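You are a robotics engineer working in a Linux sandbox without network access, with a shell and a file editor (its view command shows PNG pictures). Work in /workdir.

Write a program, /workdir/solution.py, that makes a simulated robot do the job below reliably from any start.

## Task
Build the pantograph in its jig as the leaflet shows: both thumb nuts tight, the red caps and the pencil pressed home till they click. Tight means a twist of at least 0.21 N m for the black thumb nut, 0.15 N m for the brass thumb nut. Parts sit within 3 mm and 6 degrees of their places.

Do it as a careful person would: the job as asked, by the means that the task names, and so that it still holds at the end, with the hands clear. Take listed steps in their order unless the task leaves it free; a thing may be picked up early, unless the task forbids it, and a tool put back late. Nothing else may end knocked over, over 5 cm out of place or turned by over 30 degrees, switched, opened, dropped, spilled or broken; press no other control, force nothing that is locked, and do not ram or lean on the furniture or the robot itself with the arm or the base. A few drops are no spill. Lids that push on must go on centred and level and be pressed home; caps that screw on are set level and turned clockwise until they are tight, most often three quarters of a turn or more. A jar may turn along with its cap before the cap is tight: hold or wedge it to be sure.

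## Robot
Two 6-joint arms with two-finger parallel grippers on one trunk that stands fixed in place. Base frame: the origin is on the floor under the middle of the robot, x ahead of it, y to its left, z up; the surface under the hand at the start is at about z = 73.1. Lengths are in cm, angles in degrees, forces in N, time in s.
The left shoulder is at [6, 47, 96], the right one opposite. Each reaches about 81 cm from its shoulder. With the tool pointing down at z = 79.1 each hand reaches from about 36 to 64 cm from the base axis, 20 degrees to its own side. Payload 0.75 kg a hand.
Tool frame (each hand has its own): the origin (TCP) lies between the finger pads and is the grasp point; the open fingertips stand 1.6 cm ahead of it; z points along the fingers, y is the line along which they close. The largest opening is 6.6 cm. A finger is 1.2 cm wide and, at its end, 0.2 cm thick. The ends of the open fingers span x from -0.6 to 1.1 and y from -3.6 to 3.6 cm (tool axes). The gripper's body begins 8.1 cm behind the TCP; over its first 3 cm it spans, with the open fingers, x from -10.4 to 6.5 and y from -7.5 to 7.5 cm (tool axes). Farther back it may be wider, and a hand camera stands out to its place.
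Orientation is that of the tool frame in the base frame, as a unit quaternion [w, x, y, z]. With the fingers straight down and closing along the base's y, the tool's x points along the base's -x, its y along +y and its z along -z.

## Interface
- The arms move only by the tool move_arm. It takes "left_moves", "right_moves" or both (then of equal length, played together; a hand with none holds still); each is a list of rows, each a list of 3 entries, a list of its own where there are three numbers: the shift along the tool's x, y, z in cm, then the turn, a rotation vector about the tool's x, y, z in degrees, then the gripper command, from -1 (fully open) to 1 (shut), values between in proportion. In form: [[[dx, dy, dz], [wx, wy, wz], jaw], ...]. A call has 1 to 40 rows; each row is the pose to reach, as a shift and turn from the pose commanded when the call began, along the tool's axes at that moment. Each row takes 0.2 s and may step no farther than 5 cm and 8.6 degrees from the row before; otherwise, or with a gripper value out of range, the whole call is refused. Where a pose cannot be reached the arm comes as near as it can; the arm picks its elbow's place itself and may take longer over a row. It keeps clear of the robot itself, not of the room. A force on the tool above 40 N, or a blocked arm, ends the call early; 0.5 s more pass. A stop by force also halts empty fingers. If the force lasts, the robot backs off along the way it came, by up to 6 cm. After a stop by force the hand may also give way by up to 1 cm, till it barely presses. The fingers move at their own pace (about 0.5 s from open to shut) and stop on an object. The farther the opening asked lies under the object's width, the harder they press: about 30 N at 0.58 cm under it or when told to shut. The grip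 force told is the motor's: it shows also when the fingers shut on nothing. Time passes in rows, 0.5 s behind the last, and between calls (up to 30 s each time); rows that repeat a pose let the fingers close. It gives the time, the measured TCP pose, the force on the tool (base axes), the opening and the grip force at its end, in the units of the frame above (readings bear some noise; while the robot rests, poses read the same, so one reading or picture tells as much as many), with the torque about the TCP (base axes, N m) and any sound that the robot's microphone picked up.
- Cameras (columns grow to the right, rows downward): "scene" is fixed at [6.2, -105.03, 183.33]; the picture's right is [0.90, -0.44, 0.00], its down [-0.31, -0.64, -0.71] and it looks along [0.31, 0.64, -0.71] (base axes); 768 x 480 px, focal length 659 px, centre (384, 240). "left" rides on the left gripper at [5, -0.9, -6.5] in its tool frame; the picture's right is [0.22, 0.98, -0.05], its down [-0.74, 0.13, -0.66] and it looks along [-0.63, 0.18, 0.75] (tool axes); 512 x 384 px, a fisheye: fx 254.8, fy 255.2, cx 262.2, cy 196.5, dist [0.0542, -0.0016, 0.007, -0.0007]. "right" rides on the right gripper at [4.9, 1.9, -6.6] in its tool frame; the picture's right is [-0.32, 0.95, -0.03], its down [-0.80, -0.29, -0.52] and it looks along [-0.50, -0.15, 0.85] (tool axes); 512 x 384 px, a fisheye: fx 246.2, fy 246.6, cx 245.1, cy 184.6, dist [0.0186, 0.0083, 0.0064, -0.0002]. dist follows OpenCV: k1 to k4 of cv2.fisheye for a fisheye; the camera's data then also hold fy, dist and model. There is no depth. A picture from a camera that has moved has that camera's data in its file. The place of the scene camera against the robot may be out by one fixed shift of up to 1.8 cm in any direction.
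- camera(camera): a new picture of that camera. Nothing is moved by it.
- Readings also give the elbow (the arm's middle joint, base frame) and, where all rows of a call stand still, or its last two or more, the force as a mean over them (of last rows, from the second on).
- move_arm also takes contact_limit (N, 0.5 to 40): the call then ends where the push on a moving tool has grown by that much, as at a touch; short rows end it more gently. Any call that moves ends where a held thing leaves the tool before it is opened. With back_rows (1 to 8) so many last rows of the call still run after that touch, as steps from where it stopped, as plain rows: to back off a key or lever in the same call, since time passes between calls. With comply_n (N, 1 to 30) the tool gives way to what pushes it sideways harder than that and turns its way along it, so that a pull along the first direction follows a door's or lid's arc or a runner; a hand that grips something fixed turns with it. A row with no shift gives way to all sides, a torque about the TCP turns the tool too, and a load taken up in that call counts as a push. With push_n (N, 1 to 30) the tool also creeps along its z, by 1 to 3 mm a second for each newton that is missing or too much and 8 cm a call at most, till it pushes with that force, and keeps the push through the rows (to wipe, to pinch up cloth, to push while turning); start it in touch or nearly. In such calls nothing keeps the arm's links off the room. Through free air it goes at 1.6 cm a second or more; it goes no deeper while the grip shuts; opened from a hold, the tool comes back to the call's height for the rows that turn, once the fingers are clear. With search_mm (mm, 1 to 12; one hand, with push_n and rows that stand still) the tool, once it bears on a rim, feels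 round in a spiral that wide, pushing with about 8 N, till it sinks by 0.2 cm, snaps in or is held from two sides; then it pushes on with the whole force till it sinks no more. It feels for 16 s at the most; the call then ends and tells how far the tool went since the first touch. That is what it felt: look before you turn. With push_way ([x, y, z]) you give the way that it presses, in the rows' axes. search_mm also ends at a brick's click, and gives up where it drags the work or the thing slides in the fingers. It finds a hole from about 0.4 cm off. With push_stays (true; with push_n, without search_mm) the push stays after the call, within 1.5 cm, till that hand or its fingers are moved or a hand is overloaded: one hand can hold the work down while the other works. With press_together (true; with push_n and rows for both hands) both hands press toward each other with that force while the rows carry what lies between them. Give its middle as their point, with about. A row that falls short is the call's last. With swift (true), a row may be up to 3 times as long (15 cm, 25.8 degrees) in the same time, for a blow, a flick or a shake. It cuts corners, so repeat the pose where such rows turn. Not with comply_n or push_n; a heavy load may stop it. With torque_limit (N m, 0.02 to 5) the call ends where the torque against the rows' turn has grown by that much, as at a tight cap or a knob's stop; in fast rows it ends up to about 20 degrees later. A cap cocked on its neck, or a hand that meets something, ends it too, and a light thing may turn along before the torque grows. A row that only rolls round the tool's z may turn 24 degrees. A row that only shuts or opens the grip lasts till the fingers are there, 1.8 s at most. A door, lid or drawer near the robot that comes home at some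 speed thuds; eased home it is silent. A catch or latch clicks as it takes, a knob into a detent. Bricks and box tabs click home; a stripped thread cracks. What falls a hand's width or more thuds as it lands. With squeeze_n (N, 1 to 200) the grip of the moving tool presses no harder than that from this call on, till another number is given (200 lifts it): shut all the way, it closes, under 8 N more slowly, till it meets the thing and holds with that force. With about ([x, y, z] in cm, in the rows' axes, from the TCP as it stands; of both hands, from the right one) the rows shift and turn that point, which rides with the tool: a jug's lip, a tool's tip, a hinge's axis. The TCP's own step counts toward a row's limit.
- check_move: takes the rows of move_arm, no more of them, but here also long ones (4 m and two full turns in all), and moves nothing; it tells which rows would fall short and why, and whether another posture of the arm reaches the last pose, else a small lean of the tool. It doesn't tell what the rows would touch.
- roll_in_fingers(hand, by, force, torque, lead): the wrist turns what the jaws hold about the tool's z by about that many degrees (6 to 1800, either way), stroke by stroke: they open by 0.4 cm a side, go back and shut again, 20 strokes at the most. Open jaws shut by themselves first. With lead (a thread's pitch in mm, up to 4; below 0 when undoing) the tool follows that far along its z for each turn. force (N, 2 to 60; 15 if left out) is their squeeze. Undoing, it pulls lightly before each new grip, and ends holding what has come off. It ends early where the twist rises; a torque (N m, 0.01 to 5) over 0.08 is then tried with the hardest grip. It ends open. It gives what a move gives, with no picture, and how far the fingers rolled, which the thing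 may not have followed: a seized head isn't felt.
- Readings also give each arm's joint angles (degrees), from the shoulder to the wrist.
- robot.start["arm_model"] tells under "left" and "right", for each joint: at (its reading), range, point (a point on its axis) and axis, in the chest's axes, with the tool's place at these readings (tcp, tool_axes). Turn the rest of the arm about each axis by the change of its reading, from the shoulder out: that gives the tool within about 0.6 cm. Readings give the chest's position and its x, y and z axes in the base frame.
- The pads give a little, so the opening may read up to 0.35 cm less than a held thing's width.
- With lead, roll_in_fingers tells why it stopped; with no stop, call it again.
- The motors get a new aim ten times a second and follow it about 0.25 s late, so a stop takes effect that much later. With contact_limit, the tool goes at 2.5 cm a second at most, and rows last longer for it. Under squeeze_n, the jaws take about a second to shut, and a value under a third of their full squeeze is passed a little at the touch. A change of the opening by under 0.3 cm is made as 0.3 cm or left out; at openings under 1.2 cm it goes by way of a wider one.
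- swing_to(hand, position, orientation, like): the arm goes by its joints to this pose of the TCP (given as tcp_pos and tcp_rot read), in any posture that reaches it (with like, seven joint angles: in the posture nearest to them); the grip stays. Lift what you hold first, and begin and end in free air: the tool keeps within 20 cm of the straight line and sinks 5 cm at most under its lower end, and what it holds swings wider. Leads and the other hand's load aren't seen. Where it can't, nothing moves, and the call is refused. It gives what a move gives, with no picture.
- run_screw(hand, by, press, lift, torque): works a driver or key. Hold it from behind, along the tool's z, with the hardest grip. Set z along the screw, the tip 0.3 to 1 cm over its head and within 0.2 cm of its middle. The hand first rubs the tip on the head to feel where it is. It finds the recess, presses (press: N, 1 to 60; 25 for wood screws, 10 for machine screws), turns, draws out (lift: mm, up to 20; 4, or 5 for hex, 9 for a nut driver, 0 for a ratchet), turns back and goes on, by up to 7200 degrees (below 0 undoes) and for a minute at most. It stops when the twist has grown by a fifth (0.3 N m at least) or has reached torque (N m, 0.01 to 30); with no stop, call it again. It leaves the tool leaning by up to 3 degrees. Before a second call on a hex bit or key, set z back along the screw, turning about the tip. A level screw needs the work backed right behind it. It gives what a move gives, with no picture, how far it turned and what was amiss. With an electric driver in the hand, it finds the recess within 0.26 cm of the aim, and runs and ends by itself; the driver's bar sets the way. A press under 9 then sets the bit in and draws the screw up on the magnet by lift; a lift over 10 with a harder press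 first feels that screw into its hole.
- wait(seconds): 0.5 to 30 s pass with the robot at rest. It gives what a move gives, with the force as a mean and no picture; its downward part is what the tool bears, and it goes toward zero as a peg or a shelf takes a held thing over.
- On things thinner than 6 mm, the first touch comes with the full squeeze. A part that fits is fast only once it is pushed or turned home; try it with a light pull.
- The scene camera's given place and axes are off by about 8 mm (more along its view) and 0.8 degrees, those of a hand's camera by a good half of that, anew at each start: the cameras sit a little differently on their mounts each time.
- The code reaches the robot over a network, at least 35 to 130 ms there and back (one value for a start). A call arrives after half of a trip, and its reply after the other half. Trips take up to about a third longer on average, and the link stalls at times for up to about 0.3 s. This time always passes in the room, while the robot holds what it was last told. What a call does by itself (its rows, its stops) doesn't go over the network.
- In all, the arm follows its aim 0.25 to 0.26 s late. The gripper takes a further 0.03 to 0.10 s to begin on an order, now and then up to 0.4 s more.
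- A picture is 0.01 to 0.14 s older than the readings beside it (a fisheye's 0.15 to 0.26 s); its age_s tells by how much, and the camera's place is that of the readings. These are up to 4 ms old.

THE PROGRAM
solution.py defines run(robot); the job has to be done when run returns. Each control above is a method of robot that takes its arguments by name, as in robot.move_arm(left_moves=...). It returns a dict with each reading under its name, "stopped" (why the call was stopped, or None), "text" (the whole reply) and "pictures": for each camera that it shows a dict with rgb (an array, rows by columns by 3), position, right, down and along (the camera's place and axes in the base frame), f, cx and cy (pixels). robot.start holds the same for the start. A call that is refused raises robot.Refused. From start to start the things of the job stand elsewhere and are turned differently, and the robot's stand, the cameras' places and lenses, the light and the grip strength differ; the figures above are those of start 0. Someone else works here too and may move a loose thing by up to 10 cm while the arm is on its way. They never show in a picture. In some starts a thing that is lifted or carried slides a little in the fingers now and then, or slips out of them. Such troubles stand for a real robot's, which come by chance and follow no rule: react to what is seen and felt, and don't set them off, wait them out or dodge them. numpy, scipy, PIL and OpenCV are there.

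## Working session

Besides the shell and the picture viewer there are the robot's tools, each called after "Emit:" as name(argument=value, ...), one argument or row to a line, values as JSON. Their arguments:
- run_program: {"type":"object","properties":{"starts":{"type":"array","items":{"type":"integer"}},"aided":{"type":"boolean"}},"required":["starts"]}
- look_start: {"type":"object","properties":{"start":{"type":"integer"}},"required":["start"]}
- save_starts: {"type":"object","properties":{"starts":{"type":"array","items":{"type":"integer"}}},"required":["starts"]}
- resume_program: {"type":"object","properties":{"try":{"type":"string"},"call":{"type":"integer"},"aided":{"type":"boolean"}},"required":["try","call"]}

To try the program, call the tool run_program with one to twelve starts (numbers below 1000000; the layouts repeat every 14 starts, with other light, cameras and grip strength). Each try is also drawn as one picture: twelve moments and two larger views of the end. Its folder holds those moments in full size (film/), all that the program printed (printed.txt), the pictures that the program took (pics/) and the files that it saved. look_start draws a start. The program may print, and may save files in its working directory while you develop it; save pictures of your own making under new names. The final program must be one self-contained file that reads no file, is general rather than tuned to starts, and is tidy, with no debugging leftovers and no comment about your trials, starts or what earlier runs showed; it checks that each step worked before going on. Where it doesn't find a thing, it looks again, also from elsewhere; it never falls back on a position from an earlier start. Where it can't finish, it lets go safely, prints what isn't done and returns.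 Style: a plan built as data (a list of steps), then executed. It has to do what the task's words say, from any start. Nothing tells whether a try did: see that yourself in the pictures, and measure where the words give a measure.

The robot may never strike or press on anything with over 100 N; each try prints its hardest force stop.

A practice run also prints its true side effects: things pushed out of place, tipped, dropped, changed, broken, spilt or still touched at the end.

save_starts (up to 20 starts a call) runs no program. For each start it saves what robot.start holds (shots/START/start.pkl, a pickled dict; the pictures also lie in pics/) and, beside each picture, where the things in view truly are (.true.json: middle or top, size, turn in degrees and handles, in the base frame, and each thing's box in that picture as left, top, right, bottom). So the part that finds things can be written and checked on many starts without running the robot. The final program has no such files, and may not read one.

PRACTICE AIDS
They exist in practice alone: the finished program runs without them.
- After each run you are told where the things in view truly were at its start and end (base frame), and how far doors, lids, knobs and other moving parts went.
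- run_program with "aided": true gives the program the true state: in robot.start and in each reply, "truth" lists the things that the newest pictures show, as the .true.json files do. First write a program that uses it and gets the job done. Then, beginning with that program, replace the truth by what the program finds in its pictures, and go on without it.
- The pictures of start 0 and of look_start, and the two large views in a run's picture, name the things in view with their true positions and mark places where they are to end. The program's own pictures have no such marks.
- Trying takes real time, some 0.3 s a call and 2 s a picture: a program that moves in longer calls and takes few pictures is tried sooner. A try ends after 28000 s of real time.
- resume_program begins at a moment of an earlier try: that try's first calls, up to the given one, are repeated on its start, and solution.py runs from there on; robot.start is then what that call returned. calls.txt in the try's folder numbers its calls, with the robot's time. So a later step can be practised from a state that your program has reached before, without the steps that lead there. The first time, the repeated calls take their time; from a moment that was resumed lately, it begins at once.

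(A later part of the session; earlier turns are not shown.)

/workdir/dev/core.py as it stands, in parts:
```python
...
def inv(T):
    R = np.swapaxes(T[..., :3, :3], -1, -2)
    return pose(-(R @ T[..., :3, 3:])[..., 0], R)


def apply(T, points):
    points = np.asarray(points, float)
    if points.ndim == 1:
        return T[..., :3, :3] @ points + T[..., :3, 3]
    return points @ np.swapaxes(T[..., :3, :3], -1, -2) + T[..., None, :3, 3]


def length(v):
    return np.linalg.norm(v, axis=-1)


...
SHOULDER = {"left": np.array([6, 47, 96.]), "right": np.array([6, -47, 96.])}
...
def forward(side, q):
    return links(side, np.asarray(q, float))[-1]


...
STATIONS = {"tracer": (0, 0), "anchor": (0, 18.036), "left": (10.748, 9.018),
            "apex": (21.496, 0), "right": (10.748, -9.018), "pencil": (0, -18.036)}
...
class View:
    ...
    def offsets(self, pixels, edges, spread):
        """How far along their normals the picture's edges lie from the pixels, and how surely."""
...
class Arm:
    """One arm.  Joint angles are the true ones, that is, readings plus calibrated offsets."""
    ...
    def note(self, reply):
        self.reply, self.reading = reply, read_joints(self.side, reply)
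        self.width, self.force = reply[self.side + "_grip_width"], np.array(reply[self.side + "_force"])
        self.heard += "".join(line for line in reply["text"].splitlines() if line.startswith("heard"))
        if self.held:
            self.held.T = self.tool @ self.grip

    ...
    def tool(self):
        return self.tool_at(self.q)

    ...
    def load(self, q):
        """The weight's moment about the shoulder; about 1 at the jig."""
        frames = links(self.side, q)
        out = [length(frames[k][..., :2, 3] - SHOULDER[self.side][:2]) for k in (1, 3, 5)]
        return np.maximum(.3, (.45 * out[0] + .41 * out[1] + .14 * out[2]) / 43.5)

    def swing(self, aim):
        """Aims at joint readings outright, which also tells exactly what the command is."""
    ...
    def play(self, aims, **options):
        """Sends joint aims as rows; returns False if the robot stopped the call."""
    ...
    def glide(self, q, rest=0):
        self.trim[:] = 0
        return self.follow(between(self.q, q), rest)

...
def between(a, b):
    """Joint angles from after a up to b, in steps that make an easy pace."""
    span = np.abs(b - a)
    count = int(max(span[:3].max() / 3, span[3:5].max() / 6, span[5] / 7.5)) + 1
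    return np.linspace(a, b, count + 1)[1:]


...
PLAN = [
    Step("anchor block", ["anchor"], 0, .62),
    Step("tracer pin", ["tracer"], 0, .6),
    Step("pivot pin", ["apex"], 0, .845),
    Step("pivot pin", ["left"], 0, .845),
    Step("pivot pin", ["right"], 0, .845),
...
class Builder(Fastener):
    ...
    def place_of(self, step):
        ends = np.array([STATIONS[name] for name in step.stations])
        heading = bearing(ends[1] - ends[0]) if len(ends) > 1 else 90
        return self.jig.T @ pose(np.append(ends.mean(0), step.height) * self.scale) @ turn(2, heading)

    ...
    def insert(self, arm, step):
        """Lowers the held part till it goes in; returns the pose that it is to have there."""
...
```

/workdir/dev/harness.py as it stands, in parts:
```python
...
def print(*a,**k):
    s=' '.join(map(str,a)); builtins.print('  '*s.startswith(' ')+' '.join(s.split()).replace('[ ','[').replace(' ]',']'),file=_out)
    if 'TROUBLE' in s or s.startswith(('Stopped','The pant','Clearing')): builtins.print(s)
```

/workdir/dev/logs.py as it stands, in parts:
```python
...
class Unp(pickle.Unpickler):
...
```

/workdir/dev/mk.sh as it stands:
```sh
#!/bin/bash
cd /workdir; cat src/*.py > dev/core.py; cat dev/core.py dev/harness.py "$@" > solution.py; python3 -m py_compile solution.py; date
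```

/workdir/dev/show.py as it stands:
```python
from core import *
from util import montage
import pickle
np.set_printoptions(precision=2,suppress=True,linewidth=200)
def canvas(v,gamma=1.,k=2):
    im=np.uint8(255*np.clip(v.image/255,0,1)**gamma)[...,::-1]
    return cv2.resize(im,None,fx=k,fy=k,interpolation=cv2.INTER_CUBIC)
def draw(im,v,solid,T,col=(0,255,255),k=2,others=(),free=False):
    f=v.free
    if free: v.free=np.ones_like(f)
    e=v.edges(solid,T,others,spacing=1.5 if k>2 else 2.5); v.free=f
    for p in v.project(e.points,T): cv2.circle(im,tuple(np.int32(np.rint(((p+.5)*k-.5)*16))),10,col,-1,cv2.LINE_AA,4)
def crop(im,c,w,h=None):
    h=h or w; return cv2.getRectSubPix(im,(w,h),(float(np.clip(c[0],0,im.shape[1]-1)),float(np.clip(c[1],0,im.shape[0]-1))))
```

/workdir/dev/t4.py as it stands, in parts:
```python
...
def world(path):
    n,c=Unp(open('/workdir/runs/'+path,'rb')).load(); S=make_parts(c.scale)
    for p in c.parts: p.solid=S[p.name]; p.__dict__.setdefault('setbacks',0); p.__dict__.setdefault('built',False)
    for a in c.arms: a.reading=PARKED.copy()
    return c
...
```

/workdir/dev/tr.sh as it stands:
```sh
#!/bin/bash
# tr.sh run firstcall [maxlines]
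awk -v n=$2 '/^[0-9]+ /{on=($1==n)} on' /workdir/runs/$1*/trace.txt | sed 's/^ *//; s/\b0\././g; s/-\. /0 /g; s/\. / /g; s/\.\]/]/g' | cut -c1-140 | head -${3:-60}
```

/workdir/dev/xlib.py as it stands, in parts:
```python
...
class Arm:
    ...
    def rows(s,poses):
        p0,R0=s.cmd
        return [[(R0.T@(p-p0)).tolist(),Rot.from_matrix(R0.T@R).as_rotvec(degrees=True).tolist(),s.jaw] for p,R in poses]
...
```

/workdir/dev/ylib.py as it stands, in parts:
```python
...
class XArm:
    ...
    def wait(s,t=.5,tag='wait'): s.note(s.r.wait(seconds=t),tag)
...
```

```bash
cd /workdir && cat > dev/nuts.py <<'E'
import sys,glob,re,numpy as np
for d in sorted(glob.glob('/workdir/runs/%s*'%sys.argv[1]),key=lambda d:int(d.split('start')[1])):
    t=open(d+'/trace.txt').read()
    for b in re.split(r'\n(?=\d+ )',t):
        if 'thumb nut' not in b.split('\n')[0]: continue
        S=[[float(x) for x in re.findall(r'-?\d+\.?\d*',l)] for l in b.split('\n') if l.startswith('  stroke')]
        if not S: continue
        S=np.array(S); se=re.findall(r'seated \w+ \S+ \S+ \[\S+ \S+ (\S+)',b)
        print(d[23:],b.split()[1],'q %d %d'%(S[:,4].mean(),S[:,5].mean()),'n',int(S[:,0].mean()),'stops',b.count('torque grew'),'z',' '.join('%d'%(100*z) for z in S[:,3]),'| Fz',' '.join('%d'%z for z in S[:,10]),'| lat %.2f'%np.hypot(S[:,1],S[:,2]).max(),se[0],se[-1])
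E
python3 dev/nuts.py 039; dev/tr.sh 039_start46 491 14
```

```text
42 brass q 48 65 n 55 stops 4 z 75 73 52 35 35 17 28 1 -9 | Fz 5 0 5 4 6 -1 1 6 4 | lat 0.15 0.06 0.08
42 black q 53 57 n 54 stops 2 z 90 72 44 39 16 24 11 | Fz 8 5 7 5 4 3 4 | lat 0.30 0.04 0.06
43 brass q 67 28 n 55 stops 2 z 108 59 80 42 | Fz 1 6 3 -1 | lat 0.86 0.11 1.21
45 brass q 61 42 n 54 stops 1 z 72 27 54 31 -18 11 25 10 | Fz 11 10 7 6 10 6 7 4 | lat 0.14 0.04 0.07
45 black q 36 93 n 54 stops 1 z 56 41 34 23 24 2 | Fz 6 5 5 7 5 2 | lat 0.12 -0.08 0.08
46 brass q 51 60 n 54 stops 1 z 86 48 28 19 -25 16 10 | Fz 4 2 6 8 7 4 1 | lat 0.22 -0.01 0.08
46 black q 51 61 n 55 stops 1 z 46 44 75 18 5 14 | Fz 6 6 4 4 8 1 | lat 0.27 -0.1 0.06
48 brass q 63 37 n 54 stops 2 z 94 61 50 30 19 21 -10 -24 -7 | Fz 0 9 9 5 9 11 9 4 4 | lat 0.39 0.07 0.06
48 black q 43 77 n 54 stops 3 z 78 76 70 51 46 36 32 22 | Fz 0 1 -1 2 0 7 2 1 | lat 0.16 0.11 0.09
49 brass q 51 60 n 54 stops 1 z 56 36 36 35 20 6 -1 | Fz 6 7 6 5 5 6 0 | lat 0.08 -0.03 0.08
49 black q 45 71 n 55 stops 2 z 81 75 54 51 24 22 11 | Fz 5 0 2 0 6 6 0 | lat 0.22 0.04 0.07
50 brass q 65 32 n 54 stops 1 z 34 28 27 -36 -9 12 | Fz 3 8 6 2 2 1 | lat 1.01 -0.09 0.06
50 black q 44 75 n 55 stops 3 z 72 56 37 43 28 23 12 | Fz -6 1 0 5 1 4 -1 | lat 0.25 -0.05 0.07
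52 brass q 57 49 n 54 stops 1 z 53 43 35 21 15 7 | Fz 2 10 3 4 7 1 | lat 0.12 -0.1 0.08
52 black q 45 73 n 54 stops 3 z 71 48 44 20 17 0 24 | Fz 3 0 0 11 8 6 4 | lat 0.21 -0.11 0.07
53 brass q 60 44 n 54 stops 1 z 62 69 74 19 27 7 -21 | Fz 4 4 3 7 4 8 4 | lat 0.34 -0.01 0.09
53 black q 49 66 n 55 stops 2 z 69 45 31 36 36 25 16 | Fz -1 4 8 3 3 3 0 | lat 0.14 0.03 0.06
54 brass q 52 56 n 55 stops 4 z 50 56 30 65 54 16 10 0 | Fz -1 4 10 0 0 11 6 3 | lat 0.16 -0.04 0.09
54 black q 39 82 n 54 stops 2 z 112 81 93 69 54 48 46 38 27 | Fz 0 2 5 1 4 4 0 0 1 | lat 0.29 0.15 0.08
55 brass q 56 50 n 55 stops 1 z 56 66 33 25 21 14 -4 | Fz 4 8 5 6 5 8 2 | lat 0.15 -0.04 0.08
55 black q 47 69 n 54 stops 2 z 97 53 56 31 33 25 20 | Fz 8 4 3 5 0 0 1 | lat 0.25 0.01 0.05
491 brass thumb nut ['tracer']
picked right w 2.38/2.50 m .83 lean 0 [-.06 0 .38] [  .46]
grip [-.03 -.02 -.05 .12 -.21 .08] m .73 [43.3 52.6 55.9 .5 73.1 -] 0
settled [-.04 .03 .63] [.1 .8 -.1] [10 1 -1]
pecked [.05 0 .13] [-.1 .1 -] [8 0 -1]
pecked [.05 0 -.18] [-.2 -.1 .1] [12 1 5]
seated True .77 146 [.01 .04 -.01 .36 -.35 .75]
TROUBLE ['tracer'] the fingers missed the brass thumb nut
seated True .81 234 [.04 .01 -.02 -.12 -.21 -.07]
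stroke 55 [.08 .11 .86] [51.6 58.9 165.8] .4 [-2 -2 4] .03
stroke 54 [-.1 -.07 .48] [51.4 60 159.7] .5 [-3 -4 2] .01
stroke 54 [-.01 .02 .28] [51.3 60.5 161.3] .1 [3 2 6] .08
stroke 54 [-.08 -.1 .19] [51.3 60.8 162.9] .1 [5 3 8] .05
stroke 54 [-.15 -.16 -.25] [51.3 61.8 164.2] .2 [10 8 7] .06
```

```bash
cd /workdir && dev/tr.sh 039_start50 450 20 | tail -11; cat > dev/calls.py <<'E'
import pickle,numpy as np,sys,glob
r,side,a,b=sys.argv[1:5]
log=pickle.load(open(glob.glob(f'/workdir/runs/{r}*')[0]+'/log.pkl','rb'))
for i in range(int(a),int(b)):
    n,k,rep=log[i]
    if isinstance(rep,dict) and side+'_tcp_pos' in rep and n!='camera': print(i,len(k.get(side+'_moves',[])),*rep[side+'_tcp_pos'],'w',rep[side+'_grip_width'],'F',*np.round(rep[side+'_force']).astype(int),'q',*np.delete(rep[side+'_joint angles'],2))
    else: print(i,n)
E
python3 dev/calls.py 039_start46 right 512 523; echo;  python3 dev/calls.py 039_start50 right 520 540
```

```text
pecked [-.02 -.02 -.25] [.2 -.9 ] [13 -1 4]
seated True .76 156 [-.01 -.03 -.09 .12 -.51 1.88]
stroke 55 [-.06 -.09 .34] [66.8 30.3 164.5] 1.2 [-10 -10 3] .05
stroke 55 [.03 .04 .29] [66.6 30.9 164.1] .7 [12 13 8] .03
stroke 55 [-.06 -.02 .27] [65.8 32.5 164.1] .5 [4 3 6] .01
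stroke 55 [-.11 -.19 -.36] [65.8 33.6 164.2] .7 [-10 -11 2] .03
stroke 55 [-.08 -.1 -.09] [65.5 33.7 163.6] .5 [-10 -11 2] .05
[521] move_arm: stopped in row 36 (right hand): the torque grew by the amount asked; the commanded pose is now the measured one []
twists [ .25 .23 .1 .07 .13 .23 .19 .06 -.06 -.03 -.05 .13 .3 .42]
stroke 54 [-.85 .55 .12] [64.5 35.3 86.5] .5 [8 13 1] .42
seated True .83 160 [.06 -.02 .06 -.41 -.2 -.19]
512 camera
513 0 46.36 -7.97 81.91 w 3.69 F -4 -4 -3 q 43.1 52.0 53.4 2.9 75.0 -0.1
514 5 46.1 -8.25 81.03 w 3.69 F -9 -9 1 q 43.2 51.3 56.4 2.5 72.3 0.2
515 4 46.35 -8.04 80.4 w 3.69 F 7 5 0 q 43.2 51.4 57.6 2.5 69.5 0.1
516 22 45.86 -8.26 80.12 w 3.69 F 1 2 -1 q 43.3 51.4 58.1 2.5 70.1 -164.3
517 2 46.13 -8.14 79.76 w 3.69 F 7 6 -1 q 43.2 51.4 58.8 2.6 68.3 -164.5
518 1 46.04 -8.27 79.63 w 3.69 F -3 -3 -2 q 43.2 51.4 59.0 2.5 68.4 -164.6
519 1 46.37 -8.03 80.0 w 3.69 F -4 -4 -2 q 43.2 51.4 58.4 2.3 68.2 -164.2
520 2 46.52 -8.01 80.11 w 2.04 F -2 -2 -1 q 43.2 51.4 58.1 2.2 68.2 -164.2
521 2 46.48 -7.96 80.16 w 3.34 F -6 -5 -1 q 43.2 51.4 58.0 2.4 68.3 -164.3
522 22 48.06 -11.87 83.1 w 3.34 F 1 1 3 q 28.4 47.2 66.7 35.4 69.5 -119.7

520 2 46.11 -2.61 78.47 w 2.24 F 12 12 1 q 47.8 65.8 32.7 0.4 80.4 -155.9
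521 40 45.89 -2.74 78.16 w 2.28 F 7 7 5 q 47.9 65.7 33.4 0.3 80.4 49.7
522 2 45.85 -2.75 78.17 w 2.28 F 13 14 2 q 47.9 65.7 33.6 0.3 80.4 51.0
523 2 45.78 -2.77 78.17 w 2.28 F 12 15 3 q 47.9 65.6 33.7 0.5 80.4 54.0
524 2 45.7 -2.73 78.14 w 2.24 F 8 10 1 q 47.9 65.5 33.9 0.7 80.4 57.6
525 2 45.65 -2.69 78.16 w 2.2 F 9 12 1 q 48.0 65.4 34.1 0.4 80.2 61.1
526 2 45.56 -2.7 78.22 w 2.2 F -2 0 0 q 48.0 65.4 34.0 0.6 80.5 63.3
527 2 45.55 -2.68 78.17 w 2.2 F 11 14 4 q 48.1 65.1 34.6 0.6 79.9 66.0
528 2 45.5 -2.66 78.21 w 2.2 F -9 -7 -1 q 48.1 65.1 34.5 0.7 80.1 69.0
529 2 45.46 -2.62 78.22 w 2.16 F 0 3 0 q 48.2 65.1 34.5 0.6 80.2 72.6
530 2 45.45 -2.53 78.7 w 2.0 F -11 -12 0 q 48.2 64.9 34.1 0.7 80.7 76.3
531 2 45.45 -2.52 78.78 w 1.96 F 4 5 1 q 48.2 64.9 33.9 0.7 80.8 79.0
532 2 45.43 -2.49 78.78 w 1.92 F 3 6 2 q 48.2 64.9 33.9 0.7 80.8 82.2
533 2 45.43 -2.45 78.77 w 1.88 F 2 7 1 q 48.3 64.9 33.9 0.8 80.7 84.6
534 2 45.34 -2.35 78.67 w 1.92 F 9 13 5 q 48.3 64.9 34.1 0.8 80.4 87.0
535 2 45.23 -2.3 78.34 w 1.92 F 8 13 1 q 48.4 64.8 34.9 0.9 79.6 89.6
536 2 45.65 -2.81 78.18 w 3.2 F 8 9 0 q 47.9 64.8 35.2 0.7 79.6 90.9
537 8 45.81 -2.61 81.78 w 3.2 F -2 -2 -4 q 47.9 63.3 31.4 0.7 84.6 90.5
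538 camera
539 3 45.99 -2.35 88.09 w 3.2 F 0 1 -4 q 47.9 59.1 27.6 0.7 89.9 90.2
```

```bash
cd /workdir
ls runs | tr '\n' ' '; ls shots | tr '\n' ' '; cat src/10_geometry.py | sed -n 62,132p; cat dev/t4.py; cat dev/logs.py | head -30
```

```text
002_start1 003_start0 005_start0 006_start0 007_start5 008_start5 009_start18 009_start25 009_start6 010_start25 011_start25 012_start25 013_start25 014_start25 015_start25 016_start25 017_start0 017_start1 018_start10 018_start12 018_start2 018_start3 018_start4 018_start5 018_start7 018_start8 019_start7 020_start7 021_start7 022_start3 022_start4 022_start7 023_start3 023_start4 023_start7 024_start3 024_start4 024_start7 025_start0 025_start1 025_start11 025_start13 025_start6 025_start9 026_start13 027_start13 028_start13 029_start13 030_start13 031_start13 032_start13 033_start13 034_start14 034_start15 034_start19 034_start23 034_start26 034_start27 035_start27 036_start27 037_start28 037_start29 037_start31 037_start32 037_start34 037_start35 037_start36 037_start38 037_start39 037_start40 038_start39 039_start42 039_start43 039_start45 039_start46 039_start48 039_start49 039_start50 039_start51 039_start52 039_start53 039_start54 039_start55 0 1 10 11 12 13 14 15 16 17 18 19 2 20 21 22 23 24 25 26 27 28 29 3 30 31 32 33 4 5 6 7 8 9 
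def tilt(T):
    return np.degrees(np.arccos(np.clip(T[..., 2, 2], -1, 1)))


def wrap(angle, period=360):
    return (angle + period / 2) % period - period / 2


# -------------------------------------------------------------- kinematics

SHOULDER = {"left": np.array([6, 47, 96.]), "right": np.array([6, -47, 96.])}
JOINT_SIGN = {"left": np.array([-1, 1, 1, -1, 1, -1.]), "right": np.ones(6)}
JOINT_AXIS = (2, 1, 1, 2, 1, 2)
LINKS = pose([(0, 0, 0), (6, 0, 30), (0, 0, 20), (0, 0, 10), (0, 0, 7), (0, 0, 12.96)])
UPPER_ARM, FOREARM, HAND = np.hypot(6, 30), 30., 19.96
CRANK = np.degrees(np.arctan2(6, 30))
LOWEST = np.array([-175, -85, 2, -175, -105, -175.])
HIGHEST = np.array([175, 70, 178, 175, 126, 175.])


def links(side, q):
    """The frames at the far ends of the six links; the last is the tool's."""
    T, frames = pose(SHOULDER[side]), []
    for j, axis in enumerate(JOINT_AXIS):
        T = T @ turn(axis, q[..., j]) @ LINKS[j]
        frames.append(T)
    return frames


def forward(side, q):
    return links(side, np.asarray(q, float))[-1]


def jacobian(side, q, point=None):
    """The step (see nudge) of a point that rides on the tool, per degree of each joint."""
    frames = links(side, q)
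    point = frames[-1][:3, 3] if point is None else point
    axes = np.array([T[:3, axis] for T, axis in zip(frames, JOINT_AXIS)])
    hubs = np.array([SHOULDER[side]] + [T[:3, 3] for T in frames[:-1]])
    return np.radians(np.c_[np.cross(axes, point - hubs), axes].T)


def inverse(side, T):
    """Joint angles for the tool pose(s), elbow up; NaN where the arm is too short."""
    wrist = T[..., :3, 3] - HAND * T[..., :3, 2] - SHOULDER[side]
    span = length(wrist)
    with np.errstate(invalid="ignore"):
        at_shoulder = np.arccos((UPPER_ARM**2 + span**2 - FOREARM**2) / (2 * UPPER_ARM * span))
        at_elbow = np.arccos((UPPER_ARM**2 + FOREARM**2 - span**2) / (2 * UPPER_ARM * FOREARM))
    q0 = bearing(wrist)
    q1 = np.degrees(np.arccos(wrist[..., 2] / span) - at_shoulder) - CRANK
    q2 = 180 - np.degrees(at_elbow) + CRANK
    rest = turn(1, -q1 - q2) @ turn(2, -q0) @ T
    q3 = wrap(bearing(rest[..., :3, 2]), 180)
    rest = turn(2, -q3) @ rest
    q4 = np.degrees(np.arctan2(rest[..., 0, 2], rest[..., 2, 2]))
    q5 = np.degrees(np.arctan2(rest[..., 1, 0], rest[..., 1, 1]))
    return np.stack([q0, q1, q2, q3, q4, q5], -1)


def read_joints(side, reply):
    """The joint readings, made finer by the reading of the tool's pose."""
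    q = np.delete(reply[side + "_joint angles"], 2) * JOINT_SIGN[side]
    axes = Rotation.from_quat(np.roll(reply[side + "_tcp_rot"], -1)).as_matrix()
    gap = difference(pose(reply[side + "_tcp_pos"], axes), forward(side, q))
    weight = np.repeat([1 / .008, 1 / .0006], 3)
    J = jacobian(side, q) * weight[:, None]
    return q + np.linalg.solve(J.T @ J + np.eye(6) / .03**2, J.T @ (gap * weight))


from logs import *
def world(path):
    n,c=Unp(open('/workdir/runs/'+path,'rb')).load(); S=make_parts(c.scale)
    for p in c.parts: p.solid=S[p.name]; p.__dict__.setdefault('setbacks',0); p.__dict__.setdefault('built',False)
    for a in c.arms: a.reading=PARKED.copy()
    return c
if __name__=='__main__':
  for run in sys.argv[2:]:
    c=world(sorted(glob.glob('/workdir/runs/'+run+'/cell_0*.pkl'))[0][14:]); print('==',run)
    for k,st in enumerate(PLAN):
        G=c.place_of(st); p=min([p for p in c.parts if p.name==st.part and not p.built],key=lambda p:length(p.middle-G[:3,3])); t=time.time(); s=''
        if sys.argv[1]=='all' or k in eval(sys.argv[1]):
          try:
            for _ in range(3):
                h=c.next_hop(p,c.goals(st)); a=h.arm; T0=p.T@h.grasp; a.held=p; a.grip=inv(h.grasp); a.width=h.width
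                try: g=c.placing(a,c.goals(st) if h.to is None else [h.to]); p.T=canted(a,g)
                finally: a.held=None
                s+=' %s lean %d tip %s q %s ->%s cant %s'%(a.side[0],180-tilt(T0)+.5,apply(h.grasp,FINGERTIP)[::2].round(1),a.joints_for(T0)[[2,5]].round(),a.joints_for(p.T@h.grasp)[1:].round(),g.cant)
                if h.to is None: break
          except Failed as e: s+=str(e)
          print(st.part[:10],st.stations[-1],' '.join(s.split()),'t%.1f'%(time.time()-t))
        p.T=G; p.built=True
from show import *
import glob,json,time,sys
class Tap:
    def __setstate__(s,d): pass
class Unp(pickle.Unpickler):
    def find_class(s,m,n): return globals()[n] if n in globals() and not m.startswith(('numpy','scipy','builtins')) else super().find_class(m,n)
class Stub:
    def camera(s,**k): return s.r
def load(run,name='cell.pkl'):
    d=glob.glob('/workdir/runs/'+run)[-1]
    n,c=Unp(open(d+'/'+name,'rb')).load(); return n,c,pickle.load(open(d+'/log.pkl','rb'))
def view_at(c,L,i):
    j=max(j for j in range(i) if L[j][0]!='camera' and isinstance(L[j][2],dict) and 'left_tcp_pos' in L[j][2])
    for a in c.arms: a.note(L[j][2])
    c.robot=Stub(); c.robot.r=L[i][2]
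    return c.picture(c.arms[L[i][1]['camera']=='right'])
def views(c,L,n,side): return [view_at(c,L,i) for i in range(n+1,len(L)) if L[i][0]=='camera' and L[i][1]['camera']==side]
def ortho(v,T,xs,ys,res=20):
    g=np.stack(np.meshgrid(np.arange(*xs,1/res),np.arange(*ys,1/res)[::-1],[0.]),-1)[:,:,0]
    return np.uint8(np.clip(cv2.remap(v.image,np.float32(v.project(g.reshape(-1,3),T)).reshape(*g.shape[:2],2),None,cv2.INTER_CUBIC),0,255))[...,::-1].copy()
```

```bash
cd /workdir && python3 - <<'E'
import pickle,glob,numpy as np,sys
sys.path.insert(0,'dev')
s=pickle.load(open('shots/2/start.pkl','rb'))
m=s['arm_model']['right']
print([ (j['range']) for j in (m['joints'] if 'joints' in m else [])] or m.keys())
# max shoulder readings
for d in sorted(glob.glob('runs/039*')):
    log=pickle.load(open(d+'/log.pkl','rb'))
    R=[(max(r['left_joint angles'][1],r['right_joint angles'][1]),i) for i,(n,k,r) in enumerate(log) if isinstance(r,dict) and 'left_joint angles' in r]
    print(d[9:],max(R),end='; ')
E
cd dev; python3 - <<'E'
from t4 import *
for d in sorted(glob.glob('/workdir/runs/039*'))+['/workdir/runs/034_start19']:
    c=world(sorted(glob.glob(d+'/cell_0*.pkl'))[0][14:])
    ap=c.place_of(PLAN[2])[:3,3]; tr=c.place_of(PLAN[1])[:3,3]
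    print(int(d.split('start')[1])%14,'sc %.2f plate %.2f'%(c.scale,ap[2]),'apex',[round(float(length((apply(inv(a.base),ap)-SHOULDER[a.side])[:2])),1) for a in c.arms],'tracer',[round(float(length((tr-SHOULDER[a.side])[:2])),1) for a in c.arms],'off',[a.offsets[1:3].round(1) for a in c.arms])
E
```

```text
dict_keys(['at', 'range', 'point', 'axis', 'slides', 'tcp', 'tool_axes'])
start42 (70.4, 114); start43 (69.5, 461); start45 (68.8, 161); start46 (70.0, 385); start48 (70.1, 178); start49 (70.9, 236); start50 (69.6, 163); start51 (69.2, 386); start52 (69.7, 375); start53 (69.3, 294); start54 (69.4, 140); start55 (69.7, 426); 0 sc 1.03 plate 74.02 apex [84.9, 72.4] tracer [71.1, 53.7] off [array([-0.2,  0.2]), array([ 0.5, -0.2])]
1 sc 1.02 plate 72.96 apex [79.6, 75.5] tracer [63.3, 59.7] off [array([ 0.5, -0.4]), array([ 0. , -0.2])]
3 sc 0.95 plate 73.19 apex [72.6, 80.5] tracer [58.4, 64.9] off [array([0.2, 0.2]), array([0.2, 0.1])]
4 sc 0.98 plate 73.93 apex [81.9, 73.0] tracer [69.2, 55.1] off [array([-0.3,  0.3]), array([ 0.5, -0.3])]
6 sc 1.02 plate 73.29 apex [79.8, 75.0] tracer [64.0, 59.1] off [array([ 0.2, -0.2]), array([0.2, 0.1])]
7 sc 0.99 plate 73.73 apex [80.3, 72.6] tracer [67.0, 55.2] off [array([ 0. , -0.5]), array([-0.1,  0. ])]
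8 sc 0.93 plate 73.50 apex [77.9, 74.1] tracer [63.6, 59.4] off [array([-0. ,  0.1]), array([-0.2,  0.3])]
9 sc 0.89 plate 73.00 apex [78.5, 71.4] tracer [67.1, 56.0] off [array([0.5, 0.1]), array([0.7, 0.3])]
10 sc 1.03 plate 73.42 apex [80.7, 75.6] tracer [66.7, 57.4] off [array([0.1, 0. ]), array([ 0.1, -0.1])]
11 sc 0.94 plate 73.35 apex [80.0, 72.1] tracer [65.1, 57.9] off [array([-0.2,  0.5]), array([ 0.1, -0.2])]
12 sc 1.04 plate 74.20 apex [78.4, 74.1] tracer [65.1, 55.8] off [array([-0.3,  0.3]), array([-0.1,  0.3])]
13 sc 1.00 plate 73.65 apex [80.7, 72.5] tracer [64.8, 57.3] off [array([ 0.1, -0.1]), array([-0. ,  0.1])]
5 sc 0.98 plate 73.44 apex [77.5, 77.0] tracer [63.0, 60.9] off [array([-0.1,  0.3]), array([-0. , -0.3])]
```

```bash
cd /workdir && python3 - <<'E'
import pickle
s=pickle.load(open('shots/2/start.pkl','rb'))
print(s['arm_model']['right']['range'],s['arm_model']['right']['slides'])
E
ls runs/018_start2 runs/034_start19; python3 dev/calls.py 039_start49 left 228 240; python3 dev/calls.py 039_start42 left 108 118;  python3 dev/calls.py 039_start42 right 108 118; dev/tr.sh 039_start43 408 75 | grep -v "^settled"
```

```text
[[-175.0, 175.0], [-104.0, 70.0], [0.0, 0.0], [2.0, 178.0], [-175.0, 175.0], [-105.0, 126.0], [-175.0, 175.0]] [False, False, False, False, False, False, False]
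runs/018_start2:
cal.pkl
calls.txt
cell.pkl
film
film.png
log.pkl
pics
printed.txt
solution.py

runs/034_start19:
calls.txt
cell_0078.pkl
cell_0126.pkl
cell_0150.pkl
film
film.png
log.pkl
pics
printed.txt
snaps.pkl
solution.py
trace.txt
228 3 49.52 -10.91 78.6 w 1.84 F 9 -16 -3 q 57.1 70.7 33.3 -25.4 36.9 35.7
229 1 49.47 -10.93 78.89 w 1.84 F -4 6 -1 q 57.2 70.6 32.7 -24.7 37.9 35.0
230 1 49.49 -10.93 78.76 w 1.84 F 6 -10 -2 q 57.2 70.7 33.0 -25.0 37.3 35.4
231 1 49.55 -10.98 79.0 w 1.84 F -3 6 -3 q 57.2 70.6 32.7 -25.1 37.5 35.0
232 6 49.51 -10.94 78.22 w 1.84 F 7 -12 -2 q 57.2 70.8 34.3 -26.3 35.5 36.6
233 2 49.49 -10.92 78.07 w 1.84 F 5 -5 -2 q 57.2 70.8 34.6 -26.7 35.1 37.2
234 5 49.58 -10.91 77.29 w 1.84 F 7 -11 -3 q 57.2 70.9 36.7 -29.5 31.9 40.6
235 5 49.63 -10.94 76.69 w 1.84 F 7 -11 -2 q 57.1 70.9 38.5 -32.4 29.1 44.1
236 2 49.56 -10.83 76.32 w 3.15 F 6 -11 -4 q 57.1 70.9 39.2 -33.2 28.4 45.0
237 7 49.53 -11.17 79.24 w 3.15 F 6 -10 -3 q 57.2 70.7 32.4 -24.9 37.5 34.9
238 camera
239 camera
108 camera
109 0 47.76 13.72 79.63 w 6.6 F -8 3 4 q 21.0 53.0 73.5 58.2 71.1 -91.9
110 camera
111 13 44.39 15.37 80.95 w 6.6 F 2 0 3 q 23.3 37.0 99.3 65.1 50.0 -60.2
112 camera
113 0 44.39 15.37 80.95 w 6.6 F 2 -1 2 q 23.3 37.0 99.3 65.1 50.0 -60.2
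114 0 44.39 15.37 80.94 w 6.6 F 2 -1 4 q 23.3 37.0 99.3 65.1 50.0 -60.2
115 0 44.38 15.37 80.94 w 6.6 F 2 0 3 q 23.3 37.0 99.3 65.1 50.0 -60.2
116 0 44.38 15.37 80.94 w 6.6 F 3 0 3 q 23.3 37.0 99.3 65.1 50.0 -60.2
117 0 44.38 15.37 80.94 w 6.6 F 2 -1 2 q 23.3 37.0 99.3 65.1 50.0 -60.2
108 camera
109 6 44.64 6.24 78.23 w 0.76 F -10 -14 2 q 54.5 70.3 25.6 -1.6 67.6 0.8
110 camera
111 0 44.62 6.24 78.23 w 0.76 F -10 -14 2 q 54.5 70.3 25.6 -1.5 67.6 0.8
112 camera
113 3 44.65 6.21 78.64 w 0.76 F -6 -8 -1 q 54.4 70.4 24.6 -1.5 68.7 1.1
114 5 44.73 6.03 78.24 w 0.76 F -1 -2 0 q 54.3 70.4 25.5 -1.6 68.0 1.3
115 22 45.0 6.49 78.12 w 0.76 F 5 6 0 q 54.4 69.6 27.6 -1.8 64.6 1.3
116 9 44.91 6.42 77.66 w 0.76 F 0 -1 -1 q 54.4 69.5 28.8 -1.8 63.6 1.3
117 2 44.93 6.42 77.66 w 2.04 F -5 -6 0 q 54.4 69.6 28.6 -1.8 63.7 1.5
408 red cap ['apex']
picked right w 1.59/1.68 m .79 lean 54 [.01 -.01 1.18] [.05 -.16 1.06]
grip [.08 .05 -.23 -.49 1.78 .05] m .81 [35.3 68.8 37.1 -1.9 22.8 1.1] 0
pecked [-.01 .09 -.05] [.2 1.5 .2] [18 2 -2]
pecked [.09 .02 -.04] [.2 -.3 .4] [17 2 -1]
pecked [.07  -.04] [-.1 -.2 .1] [17 3 -3]
pecked [.06 -.02 -.05] [-.1 -1.6 .4] [14 4 -2]
pecked [-.24 -.16 .34] [.5 -6.3 .9] [11 3 -2]
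pecked [-.47 -.14 -.12] [.6 -6 .8] [10 1 -4]
pecked [-.29 .16 .3] [.5 -5.4 .9] [7 2 -3]
pecked [-.5 .03 .04] [.5 -6.1 .8] [9 0 -3]
grip [0 -.05 -.05 .83 .55 -.94] m .79 [35.5 69.4 37 -2.6 21.3 1.4] 0
pecked [.15 .12 .38] [.2 3.1 .4] [14 0 -1]
pecked [.13 .05 -.04] [-.3 1.7 .3] [19 0 -1]
pecked [.06 .04 .03] [-.2 2.5 .2] [16 -1 -3]
pecked [.09 .05 -.06] [-.1 1.1 .4] [18 -1 -2]
pecked [.29 .05 .43] [.2 .4 .1] [15 -1 -3]
pecked [.21 -.09 -.03] [-.2 -1.2 ] [8 -1 ]
pecked [-.2 .03 -.33] [.2 1.7 .2] [7 1 -3]
pecked [-.11 -.06 -.51] [.2 .2 -.2] [15 0 -4]
lower [.02 -.02 -.09] [0 -3.9 -.3] [14 -1 -3]
seated True .74 92 [.05 .08 .01 -.12 1.28 -1.41]
touch right [35.4 67 51.6 .2 -2.1 -.5] [-.34 .12 .23]
F5 .0 [-.19 .21 .14] [7 1 6]
F10 2.8 [-.32 .24 .06] [8  10]
F14 7.5 [-.38 .26 .01] [4 1 12]
F18 10.0 [-.33 .26 -] [-8 1 19]
F22 10.0 [-.88 .27 -1.55] [1 1 19]
seated True .74 80 [.08 .01 .2 -1.56 -1.48 -.11]
TROUBLE ['apex'] the red cap does not sit as it should
seated True .75 147 [.21 .07 .01 3.39 -11.3 .91]
touch right [35.3 68 45.5 -.7 8.9 .3] [-.01 -.05 .24]
F5 .0 [.09 -.03 .1] [-4 -1 9]
F10 -1.4 [-.55 .32 -1.39] [-2 1 10]
seated True .76 89 [.06 0 .17 .12 2.2 -1.79]
TROUBLE ['apex'] the red cap does not sit as it should
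seated True .75 146 [.07 -.01 .02 -.26 2.21 2.98]
touch right [35.2 68.3 45.4 -2.2 7.8 1.9] [-.02 -.07 .22]
F5 .0 [.13  .2] [ -1 4]
[527] move_arm: None ['heard: snap']
F10 -1.9 [-.1 -.03 -.01] [9 2 11]
seated True .77 90 [.04 .01 .07 -.32 1.56 -3.52]
```

```bash
cd /workdir && cat > dev/x20.py <<'E'
def main(robot):
    for side in ('right','left'):
        a=Arm(robot,side); a.swing(a.aim)
        up=np.array([0,40,45,0,10,0.]); q=np.array([0,69.9,30,0,3,0.])
        a.glide(up)
        for name,d,n in (('e2',[0,0,-2,0,0,0],1),('e5',[0,0,-5,0,0,0],1),('e5x2',[0,0,-10,0,0,0],2),('w',[0,0,0,0,-8,0],1),('waist',[3,0,0,0,0,0],1)):
            a.play(between(a.aim,q-[0,10,0,0,0,0])); a.play([*between(a.aim,q),q]); out=[a.reading[1]]
            for k in range(3):
                a.play([*np.linspace(q,q+d,n+1)[1:],*np.linspace(q+d,q,n+1)[1:]]*5+[q]); out.append(a.reading[1])
            builtins.print(side,name,np.array(out))
        a.play(between(a.aim,q-[0,10,0,0,0,0])); a.play([*between(a.aim,q),q]); out=[a.reading[1]]
        for amp in (8,12,16):
            T=inv(forward(side,q))@forward(side,q-[0,0,amp,0,0,0]); row=[T[:3,3].tolist(),Rotation.from_matrix(T[:3,:3]).as_rotvec(degrees=True).tolist(),-1]
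            a.note(robot.move_arm(**{side+'_moves':[row,[[0,0,0],[0,0,0],-1]]*4},swift=True)); out.append(a.reading[1])
        builtins.print(side,'swift',np.array(out))
        a.play(between(a.aim,q-[0,10,0,0,0,0])); a.play([*between(a.aim,q),q]); out=[a.reading[1]]
        for k in range(3): a.note(robot.wait(seconds=20)); out.append(a.reading[1])
        builtins.print(side,'wait',np.array(out))
        a.glide(up)
E
dev/mk.sh dev/x20.py; python3 - <<'E'
import json,glob
for s in (2,5):
    for t in json.load(open(glob.glob(f'/workdir/shots/{s}/pics/*scene*.true.json')[0])):
        if 'cap' in str(t)[:40] : print(s,str(t)[:200]); break
E
```

```text
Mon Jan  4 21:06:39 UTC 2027
```

Emit:
run_program(
  starts=[2,19],
  aided=true,
)

```text
start 2: the program ran to its end; ended at 291 s after 76 calls; force stops 2, the hardest at 40 N; side effects: none; picture: runs/040_start2/film.png
truly, at the start (base frame, cm): anchor block middle [72.4, -33.1, 74.6], turned -126.0 degrees; tracer pin middle [64.0, -43.3, 74.8], turned 71.0 degrees; pivot pin middle [58.9, -31.7, 74.9], turned 148.0 degrees; pivot pin middle [56.5, -32.9, 74.9], turned 11.0 degrees; pivot pin middle [54.4, -37.7, 74.9], turned -144.0 degrees; anchor bar middle [37.9, 40.2, 74.3], turned 179.0 degrees; pencil bar middle [39.0, 33.6, 75.0], turned -171.0 degrees; short bar middle [34.3, 28.6, 74.3], turned 15.0 degrees; short bar middle [36.4, 24.0, 74.3], turned -161.0 degrees; black thumb nut middle [69.0, -41.1, 73.9], turned -176.0 degrees; brass thumb nut middle [66.1, -38.1, 73.9], turned -10.0 degrees; pivot cap middle [62.3, -32.7, 73.8], turned -97.0 degrees; pivot cap middle [58.9, -35.9, 73.8], turned -167.0 degrees; pivot cap middle [57.3, -41.3, 73.8], turned -101.0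 degrees; green pencil middle [70.0, -45.6, 77.7], turned 159.0 degrees; parts board middle [64.3, -37.1, 75.0], turned -111.0 degrees
truly, at the end (base frame, cm): anchor block middle [72.4, -33.1, 74.6], turned -126.0 degrees; pivot pin middle [58.9, -31.7, 74.9], turned 148.0 degrees; pivot pin middle [56.5, -32.9, 74.9], turned 11.0 degrees; pivot pin middle [54.4, -37.7, 74.9], turned -144.0 degrees; anchor bar middle [37.9, 40.2, 74.3], turned 179.0 degrees; pencil bar middle [39.0, 33.6, 75.0], turned -171.0 degrees; short bar middle [34.3, 28.6, 74.3], turned 15.0 degrees; short bar middle [36.4, 24.0, 74.3], turned -161.0 degrees; pivot cap middle [62.3, -32.7, 73.8], turned -97.0 degrees; pivot cap middle [58.9, -35.9, 73.8], turned -167.0 degrees; pivot cap middle [57.3, -41.3, 73.8], turned -101.0 degrees
right e2 [69.41 70.02 70.13 70.05]
right e5 [69.56 70.06 69.49 70.19]
right e5x2 [68.51 69.89 68.55 68.62]
right w [68.93 68.88 69.09 69.3 ]
right waist [68.76 69.69 69.53 69.71]
right swift [67.62 68.28 67.35 69.38]
right wait [61.98 61.97 61.97 61.97]
left e2 [70.94 70.39 70.15 69.16]
left e5 [67.46 67.68 67.5  67.63]
left e5x2 [67.89 68.56 68.59 69.24]
left w [66.78 67.77 67.85 68.33]
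left waist [67.6  67.93 68.48 68.21]
left swift [67.98 67.72 67.98 68.25]
left wait [64.17 64.2  64.2  64.19]

start 19: the program ran to its end; ended at 294 s after 76 calls; force stops 0; side effects: none; picture: runs/040_start19/film.png
truly, at the start (base frame, cm): anchor block middle [63.4, -32.1, 74.6], turned 23.0 degrees; tracer pin middle [57.6, -41.7, 74.9], turned 0.0 degrees; pivot pin middle [46.9, -28.0, 74.9], turned -27.0 degrees; pivot pin middle [48.9, -34.7, 74.9], turned 133.0 degrees; pivot pin middle [48.4, -40.5, 74.9], turned -147.0 degrees; anchor bar middle [46.7, 41.0, 74.2], turned 21.0 degrees; pencil bar middle [46.4, 36.6, 74.9], turned -160.0 degrees; short bar middle [42.2, 28.9, 74.2], turned -160.0 degrees; short bar middle [43.3, 23.6, 74.2], turned -149.0 degrees; black thumb nut middle [63.5, -38.7, 73.9], turned -85.0 degrees; brass thumb nut middle [56.6, -38.3, 73.9], turned 110.0 degrees; pivot cap middle [51.4, -27.9, 73.8], turned 17.0 degrees; pivot cap middle [52.8, -33.6, 73.8], turned -42.0 degrees; pivot cap middle [52.9, -42.0, 73.8], turned 163.0 degrees; green pencil middle [64.2, -42.1, 77.8], turned 177.0 degrees; parts board middle [56.0, -35.6, 75.0], turned -93.0 degrees
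truly, at the end (base frame, cm): tracer pin middle [57.6, -41.7, 74.9], turned 0.0 degrees; pivot pin middle [46.9, -28.0, 74.9], turned -27.0 degrees; pivot pin middle [48.9, -34.7, 74.9], turned 133.0 degrees; pivot pin middle [48.4, -40.5, 74.9], turned -147.0 degrees; anchor bar middle [46.7, 41.0, 74.2], turned 21.0 degrees; pencil bar middle [46.4, 36.6, 74.9], turned -160.0 degrees; short bar middle [42.2, 28.9, 74.2], turned -160.0 degrees; short bar middle [43.3, 23.6, 74.2], turned -149.0 degrees; black thumb nut middle [63.5, -38.7, 73.9], turned -85.0 degrees; brass thumb nut middle [56.6, -38.3, 73.9], turned 110.0 degrees; pivot cap middle [51.4, -27.9, 73.8], turned 17.0 degrees; pivot cap middle [52.8, -33.6, 73.8], turned -42.0 degrees; pivot cap middle [52.9, -42.0, 73.8], turned 163.0 degrees; green pencil middle [64.2, -42.1, 77.8], turned 177.0 degrees
right e2 [70.35 70.36 70.38 70.35]
right e5 [70.16 70.19 70.35 70.38]
right e5x2 [70.39 70.42 70.5  70.53]
right w [69.81 70.39 70.49 70.51]
right waist [70.38 70.43 70.48 70.48]
right swift [69.95 70.28 70.1  69.43]
right wait [70.37 70.38 70.38 70.37]
left e2 [69.97 70.43 70.39 70.42]
left e5 [70.39 70.46 70.46 70.39]
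left e5x2 [70.51 70.61 70.58 70.57]
left w [70.03 70.46 70.36 70.47]
left waist [69.97 70.29 70.41 70.59]
left swift [70.19 70.2  70.46 70.37]
left wait [69.08 69.07 69.07 69.07]
```

```bash
cd /workdir && cat runs/040_start2/trace.txt | cut -c1-260 | head; python3 dev/calls.py 040_start2 right 1 39 | cut -d' ' -f1-5,8-; python3 dev/calls.py 040_start19 right 1 18 | cut -d' ' -f1-5,8-
```

```text
  [11] move_arm: None ['right hand out of reach, approached as far as the arm can: row 3 (row 3: joint 2 at its end (1 is at the shoulder); short by 1.1 cm and 1.0 degrees)']
  [32] move_arm: None ['right hand out of reach, approached as far as the arm can: row 5 (row 5: joint 2 at its end (1 is at the shoulder); short by 1.6 cm and 2.0 degrees)']
  [40] move_arm: stopped in row 9 (left hand): the force on the tool passed its limit at 40 N (the readings are from after the stop); the commanded pose is now the measured one []
  [41] move_arm: stopped in row 13 (left hand): the force on the tool passed its limit at 40 N (the readings are from after the stop); the commanded pose is now the measured one []
  [70] move_arm: None ['left hand out of reach, approached as far as the arm can: row 3 (row 3: joint 2 at its end (1 is at the shoulder); short by 1.2 cm and 1.0 degrees)']
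cpu 0 calls 76
1 0 42.46 -32.48 103.57 F 0 0 2 q 21.7 7.1 85.8 0.1 88.0 21.6
2 14 79.61 -46.84 115.53 F -17 0 -5 q 0.2 39.9 45.7 -1.3 10.0 1.2
3 7 85.02 -46.98 103.29 F -19 -2 0 q 0.1 60.9 29.8 -3.8 4.1 3.9
4 5 84.96 -47.01 90.13 F 1 1 3 q 0.0 69.5 32.3 -1.8 2.1 1.8
5 11 85.17 -46.91 90.68 F 2 0 4 q 0.0 70.0 30.2 3.1 3.0 -3.1
6 11 85.17 -47.11 90.6 F -5 -1 3 q 0.0 70.2 30.1 -4.8 3.2 4.7
7 11 85.15 -46.86 90.47 F 4 -2 3 q 0.0 70.1 30.5 4.9 3.0 -5.0
8 4 85.51 -46.94 99.67 F -4 0 -5 q 0.0 65.0 27.2 0.2 5.0 -0.4
9 5 84.98 -47.01 90.05 F 1 0 2 q 0.0 69.6 32.0 0.5 2.5 -0.6
10 11 85.1 -47.06 90.24 F 5 -1 3 q -0.1 70.1 30.7 3.7 3.0 -3.8
11 11 85.68 -47.0 94.15 F -26 8 5 q -0.1 69.5 26.9 4.9 3.4 -4.9
12 11 85.43 -46.92 91.66 F 7 -4 -3 q 0.0 70.2 29.4 9.4 1.6 -9.6
13 4 84.95 -46.99 103.32 F 13 -4 -3 q 0.0 60.4 32.0 7.0 0.6 -7.0
14 5 85.34 -47.06 92.9 F -21 6 2 q -0.1 68.5 30.8 4.8 1.2 -5.0
15 21 85.39 -47.26 91.81 F 14 2 0 q -0.2 69.9 29.8 -1.7 1.3 1.4
16 21 85.48 -47.15 93.71 F 0 0 3 q -0.1 68.6 29.9 -7.1 1.1 6.9
17 21 85.26 -47.14 92.28 F 9 3 0 q -0.1 68.6 31.8 -3.8 0.1 3.7
18 4 84.76 -47.09 103.08 F 2 0 -4 q -0.1 59.5 34.0 -3.9 -0.2 3.7
19 5 85.38 -47.11 92.78 F -22 -6 3 q -0.1 69.0 30.3 -4.3 1.2 4.3
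20 11 85.42 -47.0 92.93 F -14 1 2 q 0.0 68.9 30.2 0.0 1.2 -0.1
21 11 85.29 -47.1 92.01 F 5 -1 0 q -0.1 69.1 31.0 -1.8 1.0 1.7
22 11 85.23 -47.16 91.44 F -5 -2 -1 q -0.1 69.3 31.5 -4.1 0.5 3.9
23 4 84.82 -47.08 103.26 F 20 2 -2 q -0.1 59.8 33.5 -2.1 -0.6 2.1
24 5 85.36 -47.19 92.87 F -12 -3 2 q -0.1 68.8 30.5 -4.2 1.1 4.0
25 11 85.13 -46.82 90.64 F 13 0 -3 q 0.1 69.7 31.7 -0.3 0.9 0.1
26 11 85.37 -46.82 91.99 F 6 -1 -1 q 0.1 69.5 30.1 1.6 1.5 -1.7
27 11 85.02 -46.79 90.14 F 16 -2 -4 q 0.1 69.7 32.4 2.3 0.4 -2.4
28 4 84.63 -46.82 103.55 F 24 0 0 q 0.1 58.7 35.0 -0.4 -0.8 0.4
29 5 85.13 -46.97 92.73 F -17 -3 2 q 0.0 67.6 32.8 -3.0 0.2 2.9
30 8 85.21 -47.05 92.33 F 10 3 -1 q 0.0 68.3 32.4 -4.8 -0.1 4.5
31 8 85.25 -47.11 93.65 F 4 2 1 q -0.1 67.4 32.5 -4.7 -0.5 4.5
32 8 86.07 -46.99 103.48 F -5 -5 -2 q 0.0 69.4 17.0 -4.6 1.8 4.4
33 4 81.96 -46.88 115.64 F 22 2 3 q 0.0 48.4 41.2 -1.6 -11.1 1.4
34 5 85.2 -46.95 104.92 F -21 0 -2 q 0.1 62.0 30.1 1.0 -5.5 -1.2
35 0 85.2 -46.96 104.93 F -21 1 -1 q 0.1 62.0 30.1 1.2 -5.5 -1.4
36 0 85.2 -46.95 104.93 F -22 0 -1 q 0.1 62.0 30.1 1.2 -5.5 -1.4
37 0 85.2 -46.95 104.94 F -21 0 -1 q 0.1 62.0 30.1 1.2 -5.5 -1.4
38 12 71.36 -47.05 129.22 F 13 0 3 q 0.0 20.4 64.9 -0.2 -9.0 0.2
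1 0 35.32 -29.41 99.64 F 0 0 2 q 31.0 -1.5 104.1 -0.1 78.2 30.9
2 20 79.6 -46.97 115.75 F -16 0 -3 q 0.0 39.9 45.4 -0.3 10.3 0.3
3 7 84.93 -46.88 103.24 F -18 1 0 q 0.1 60.5 30.8 0.0 3.6 -0.3
4 5 85.04 -46.89 89.75 F -12 0 2 q 0.1 70.4 30.8 0.0 3.0 0.2
5 11 85.12 -46.89 90.09 F 5 0 3 q 0.1 70.4 30.5 0.1 2.7 0.1
6 11 85.17 -46.85 90.23 F 3 0 2 q 0.1 70.4 30.2 3.5 3.0 -3.6
7 11 85.12 -46.93 90.13 F 5 0 3 q 0.1 70.4 30.4 -1.0 3.0 1.1
8 4 85.27 -46.94 99.68 F 1 0 -4 q 0.0 63.5 30.1 0.7 3.6 -0.8
9 5 85.08 -46.85 90.02 F -10 3 3 q 0.0 70.2 30.8 4.5 3.1 -4.7
10 11 85.14 -46.96 90.3 F -2 0 2 q 0.1 70.2 30.5 -2.9 2.8 2.8
11 11 85.12 -46.93 90.06 F 5 0 2 q 0.1 70.4 30.5 -1.0 2.9 1.2
12 11 85.12 -46.92 90.0 F 5 1 2 q 0.0 70.4 30.4 0.1 3.2 0.0
13 4 85.24 -46.99 100.09 F 18 0 -1 q 0.0 63.1 30.3 -0.6 3.5 0.5
14 5 85.06 -46.94 89.63 F -16 0 2 q 0.1 70.4 30.9 -0.7 3.1 0.4
15 21 85.0 -46.94 89.42 F -4 0 0 q 0.1 70.4 31.3 0.4 2.4 -0.6
16 21 85.21 -46.95 90.3 F 3 1 3 q 0.0 70.5 29.8 1.3 3.3 -1.2
17 21 85.1 -46.92 89.91 F 6 -1 2 q 0.0 70.6 30.3 2.8 3.1 -2.7
```

```bash
cd /workdir; grep -c "out of reach" runs/039*/trace.txt runs/037*/trace.txt | grep -v ":0"
cat > dev/x20.py <<'E'
def main(robot):
    for side in ('right','left'):
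        a=Arm(robot,side); a.swing(a.aim)
        up=np.array([0,30,45,0,12,0.]); q=np.array([0,69.5,36,0,10,0.])
        a.glide(up); out=[]
        for n in (14,8,5):
            a.swing(up); P=np.linspace(up,q,n+1)[1:]
            T=inv(forward(side,up))@forward(side,P); rows=[[t[:3,3].tolist(),Rotation.from_matrix(t[:3,:3]).as_rotvec(degrees=True).tolist(),-1] for t in T]
            a.note(robot.move_arm(**{side+'_moves':rows+rows[-1:]},swift=True)); out.append(a.reading[1])
        builtins.print(side,'descent',np.array(out))
        a.swing(q); out=[a.reading[[1,2,4]]]
        for k in range(3):
            a.note(robot.move_arm(**{side+'_moves':[[[0,0,0],[0,0,0],-1]]*2},push_n=12)); out.append(a.reading[[1,2,4]])
        builtins.print(side,'push',*out,a.tool[:3,3])
        a.swing(up); a.swing(q); out=[a.reading[[1,2,4]]]
        for k in range(4):
            a.note(robot.move_arm(**{side+'_moves':[[[0,0,.4],[0,0,0],-1]]*2})); out.append(a.reading[[1,2,4]])
        builtins.print(side,'beyond',*out,a.tool[:3,3])
        a.swing(up)
E
dev/mk.sh dev/x20.py; cd dev; python3 - <<'E'
from logs import *
n,c=Unp(open('/workdir/runs/018_start2/cell.pkl','rb')).load()
ap=apply(c.jig.T,np.append(STATIONS['apex'],0)*c.scale)
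print(c.scale,ap,[length((apply(inv(a.base),ap)-SHOULDER[a.side])[:2]) for a in c.arms],[length((c.jig.T[:3,3]-SHOULDER[a.side])[:2]) for a in c.arms])
E
```

```text
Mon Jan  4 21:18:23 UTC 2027
0.9456050857987712 [67.7   0.41 73.33] [np.float64(77.4336189607417), np.float64(77.83481487660656)] [np.float64(62.86764958008883), np.float64(62.377707364316656)]
```

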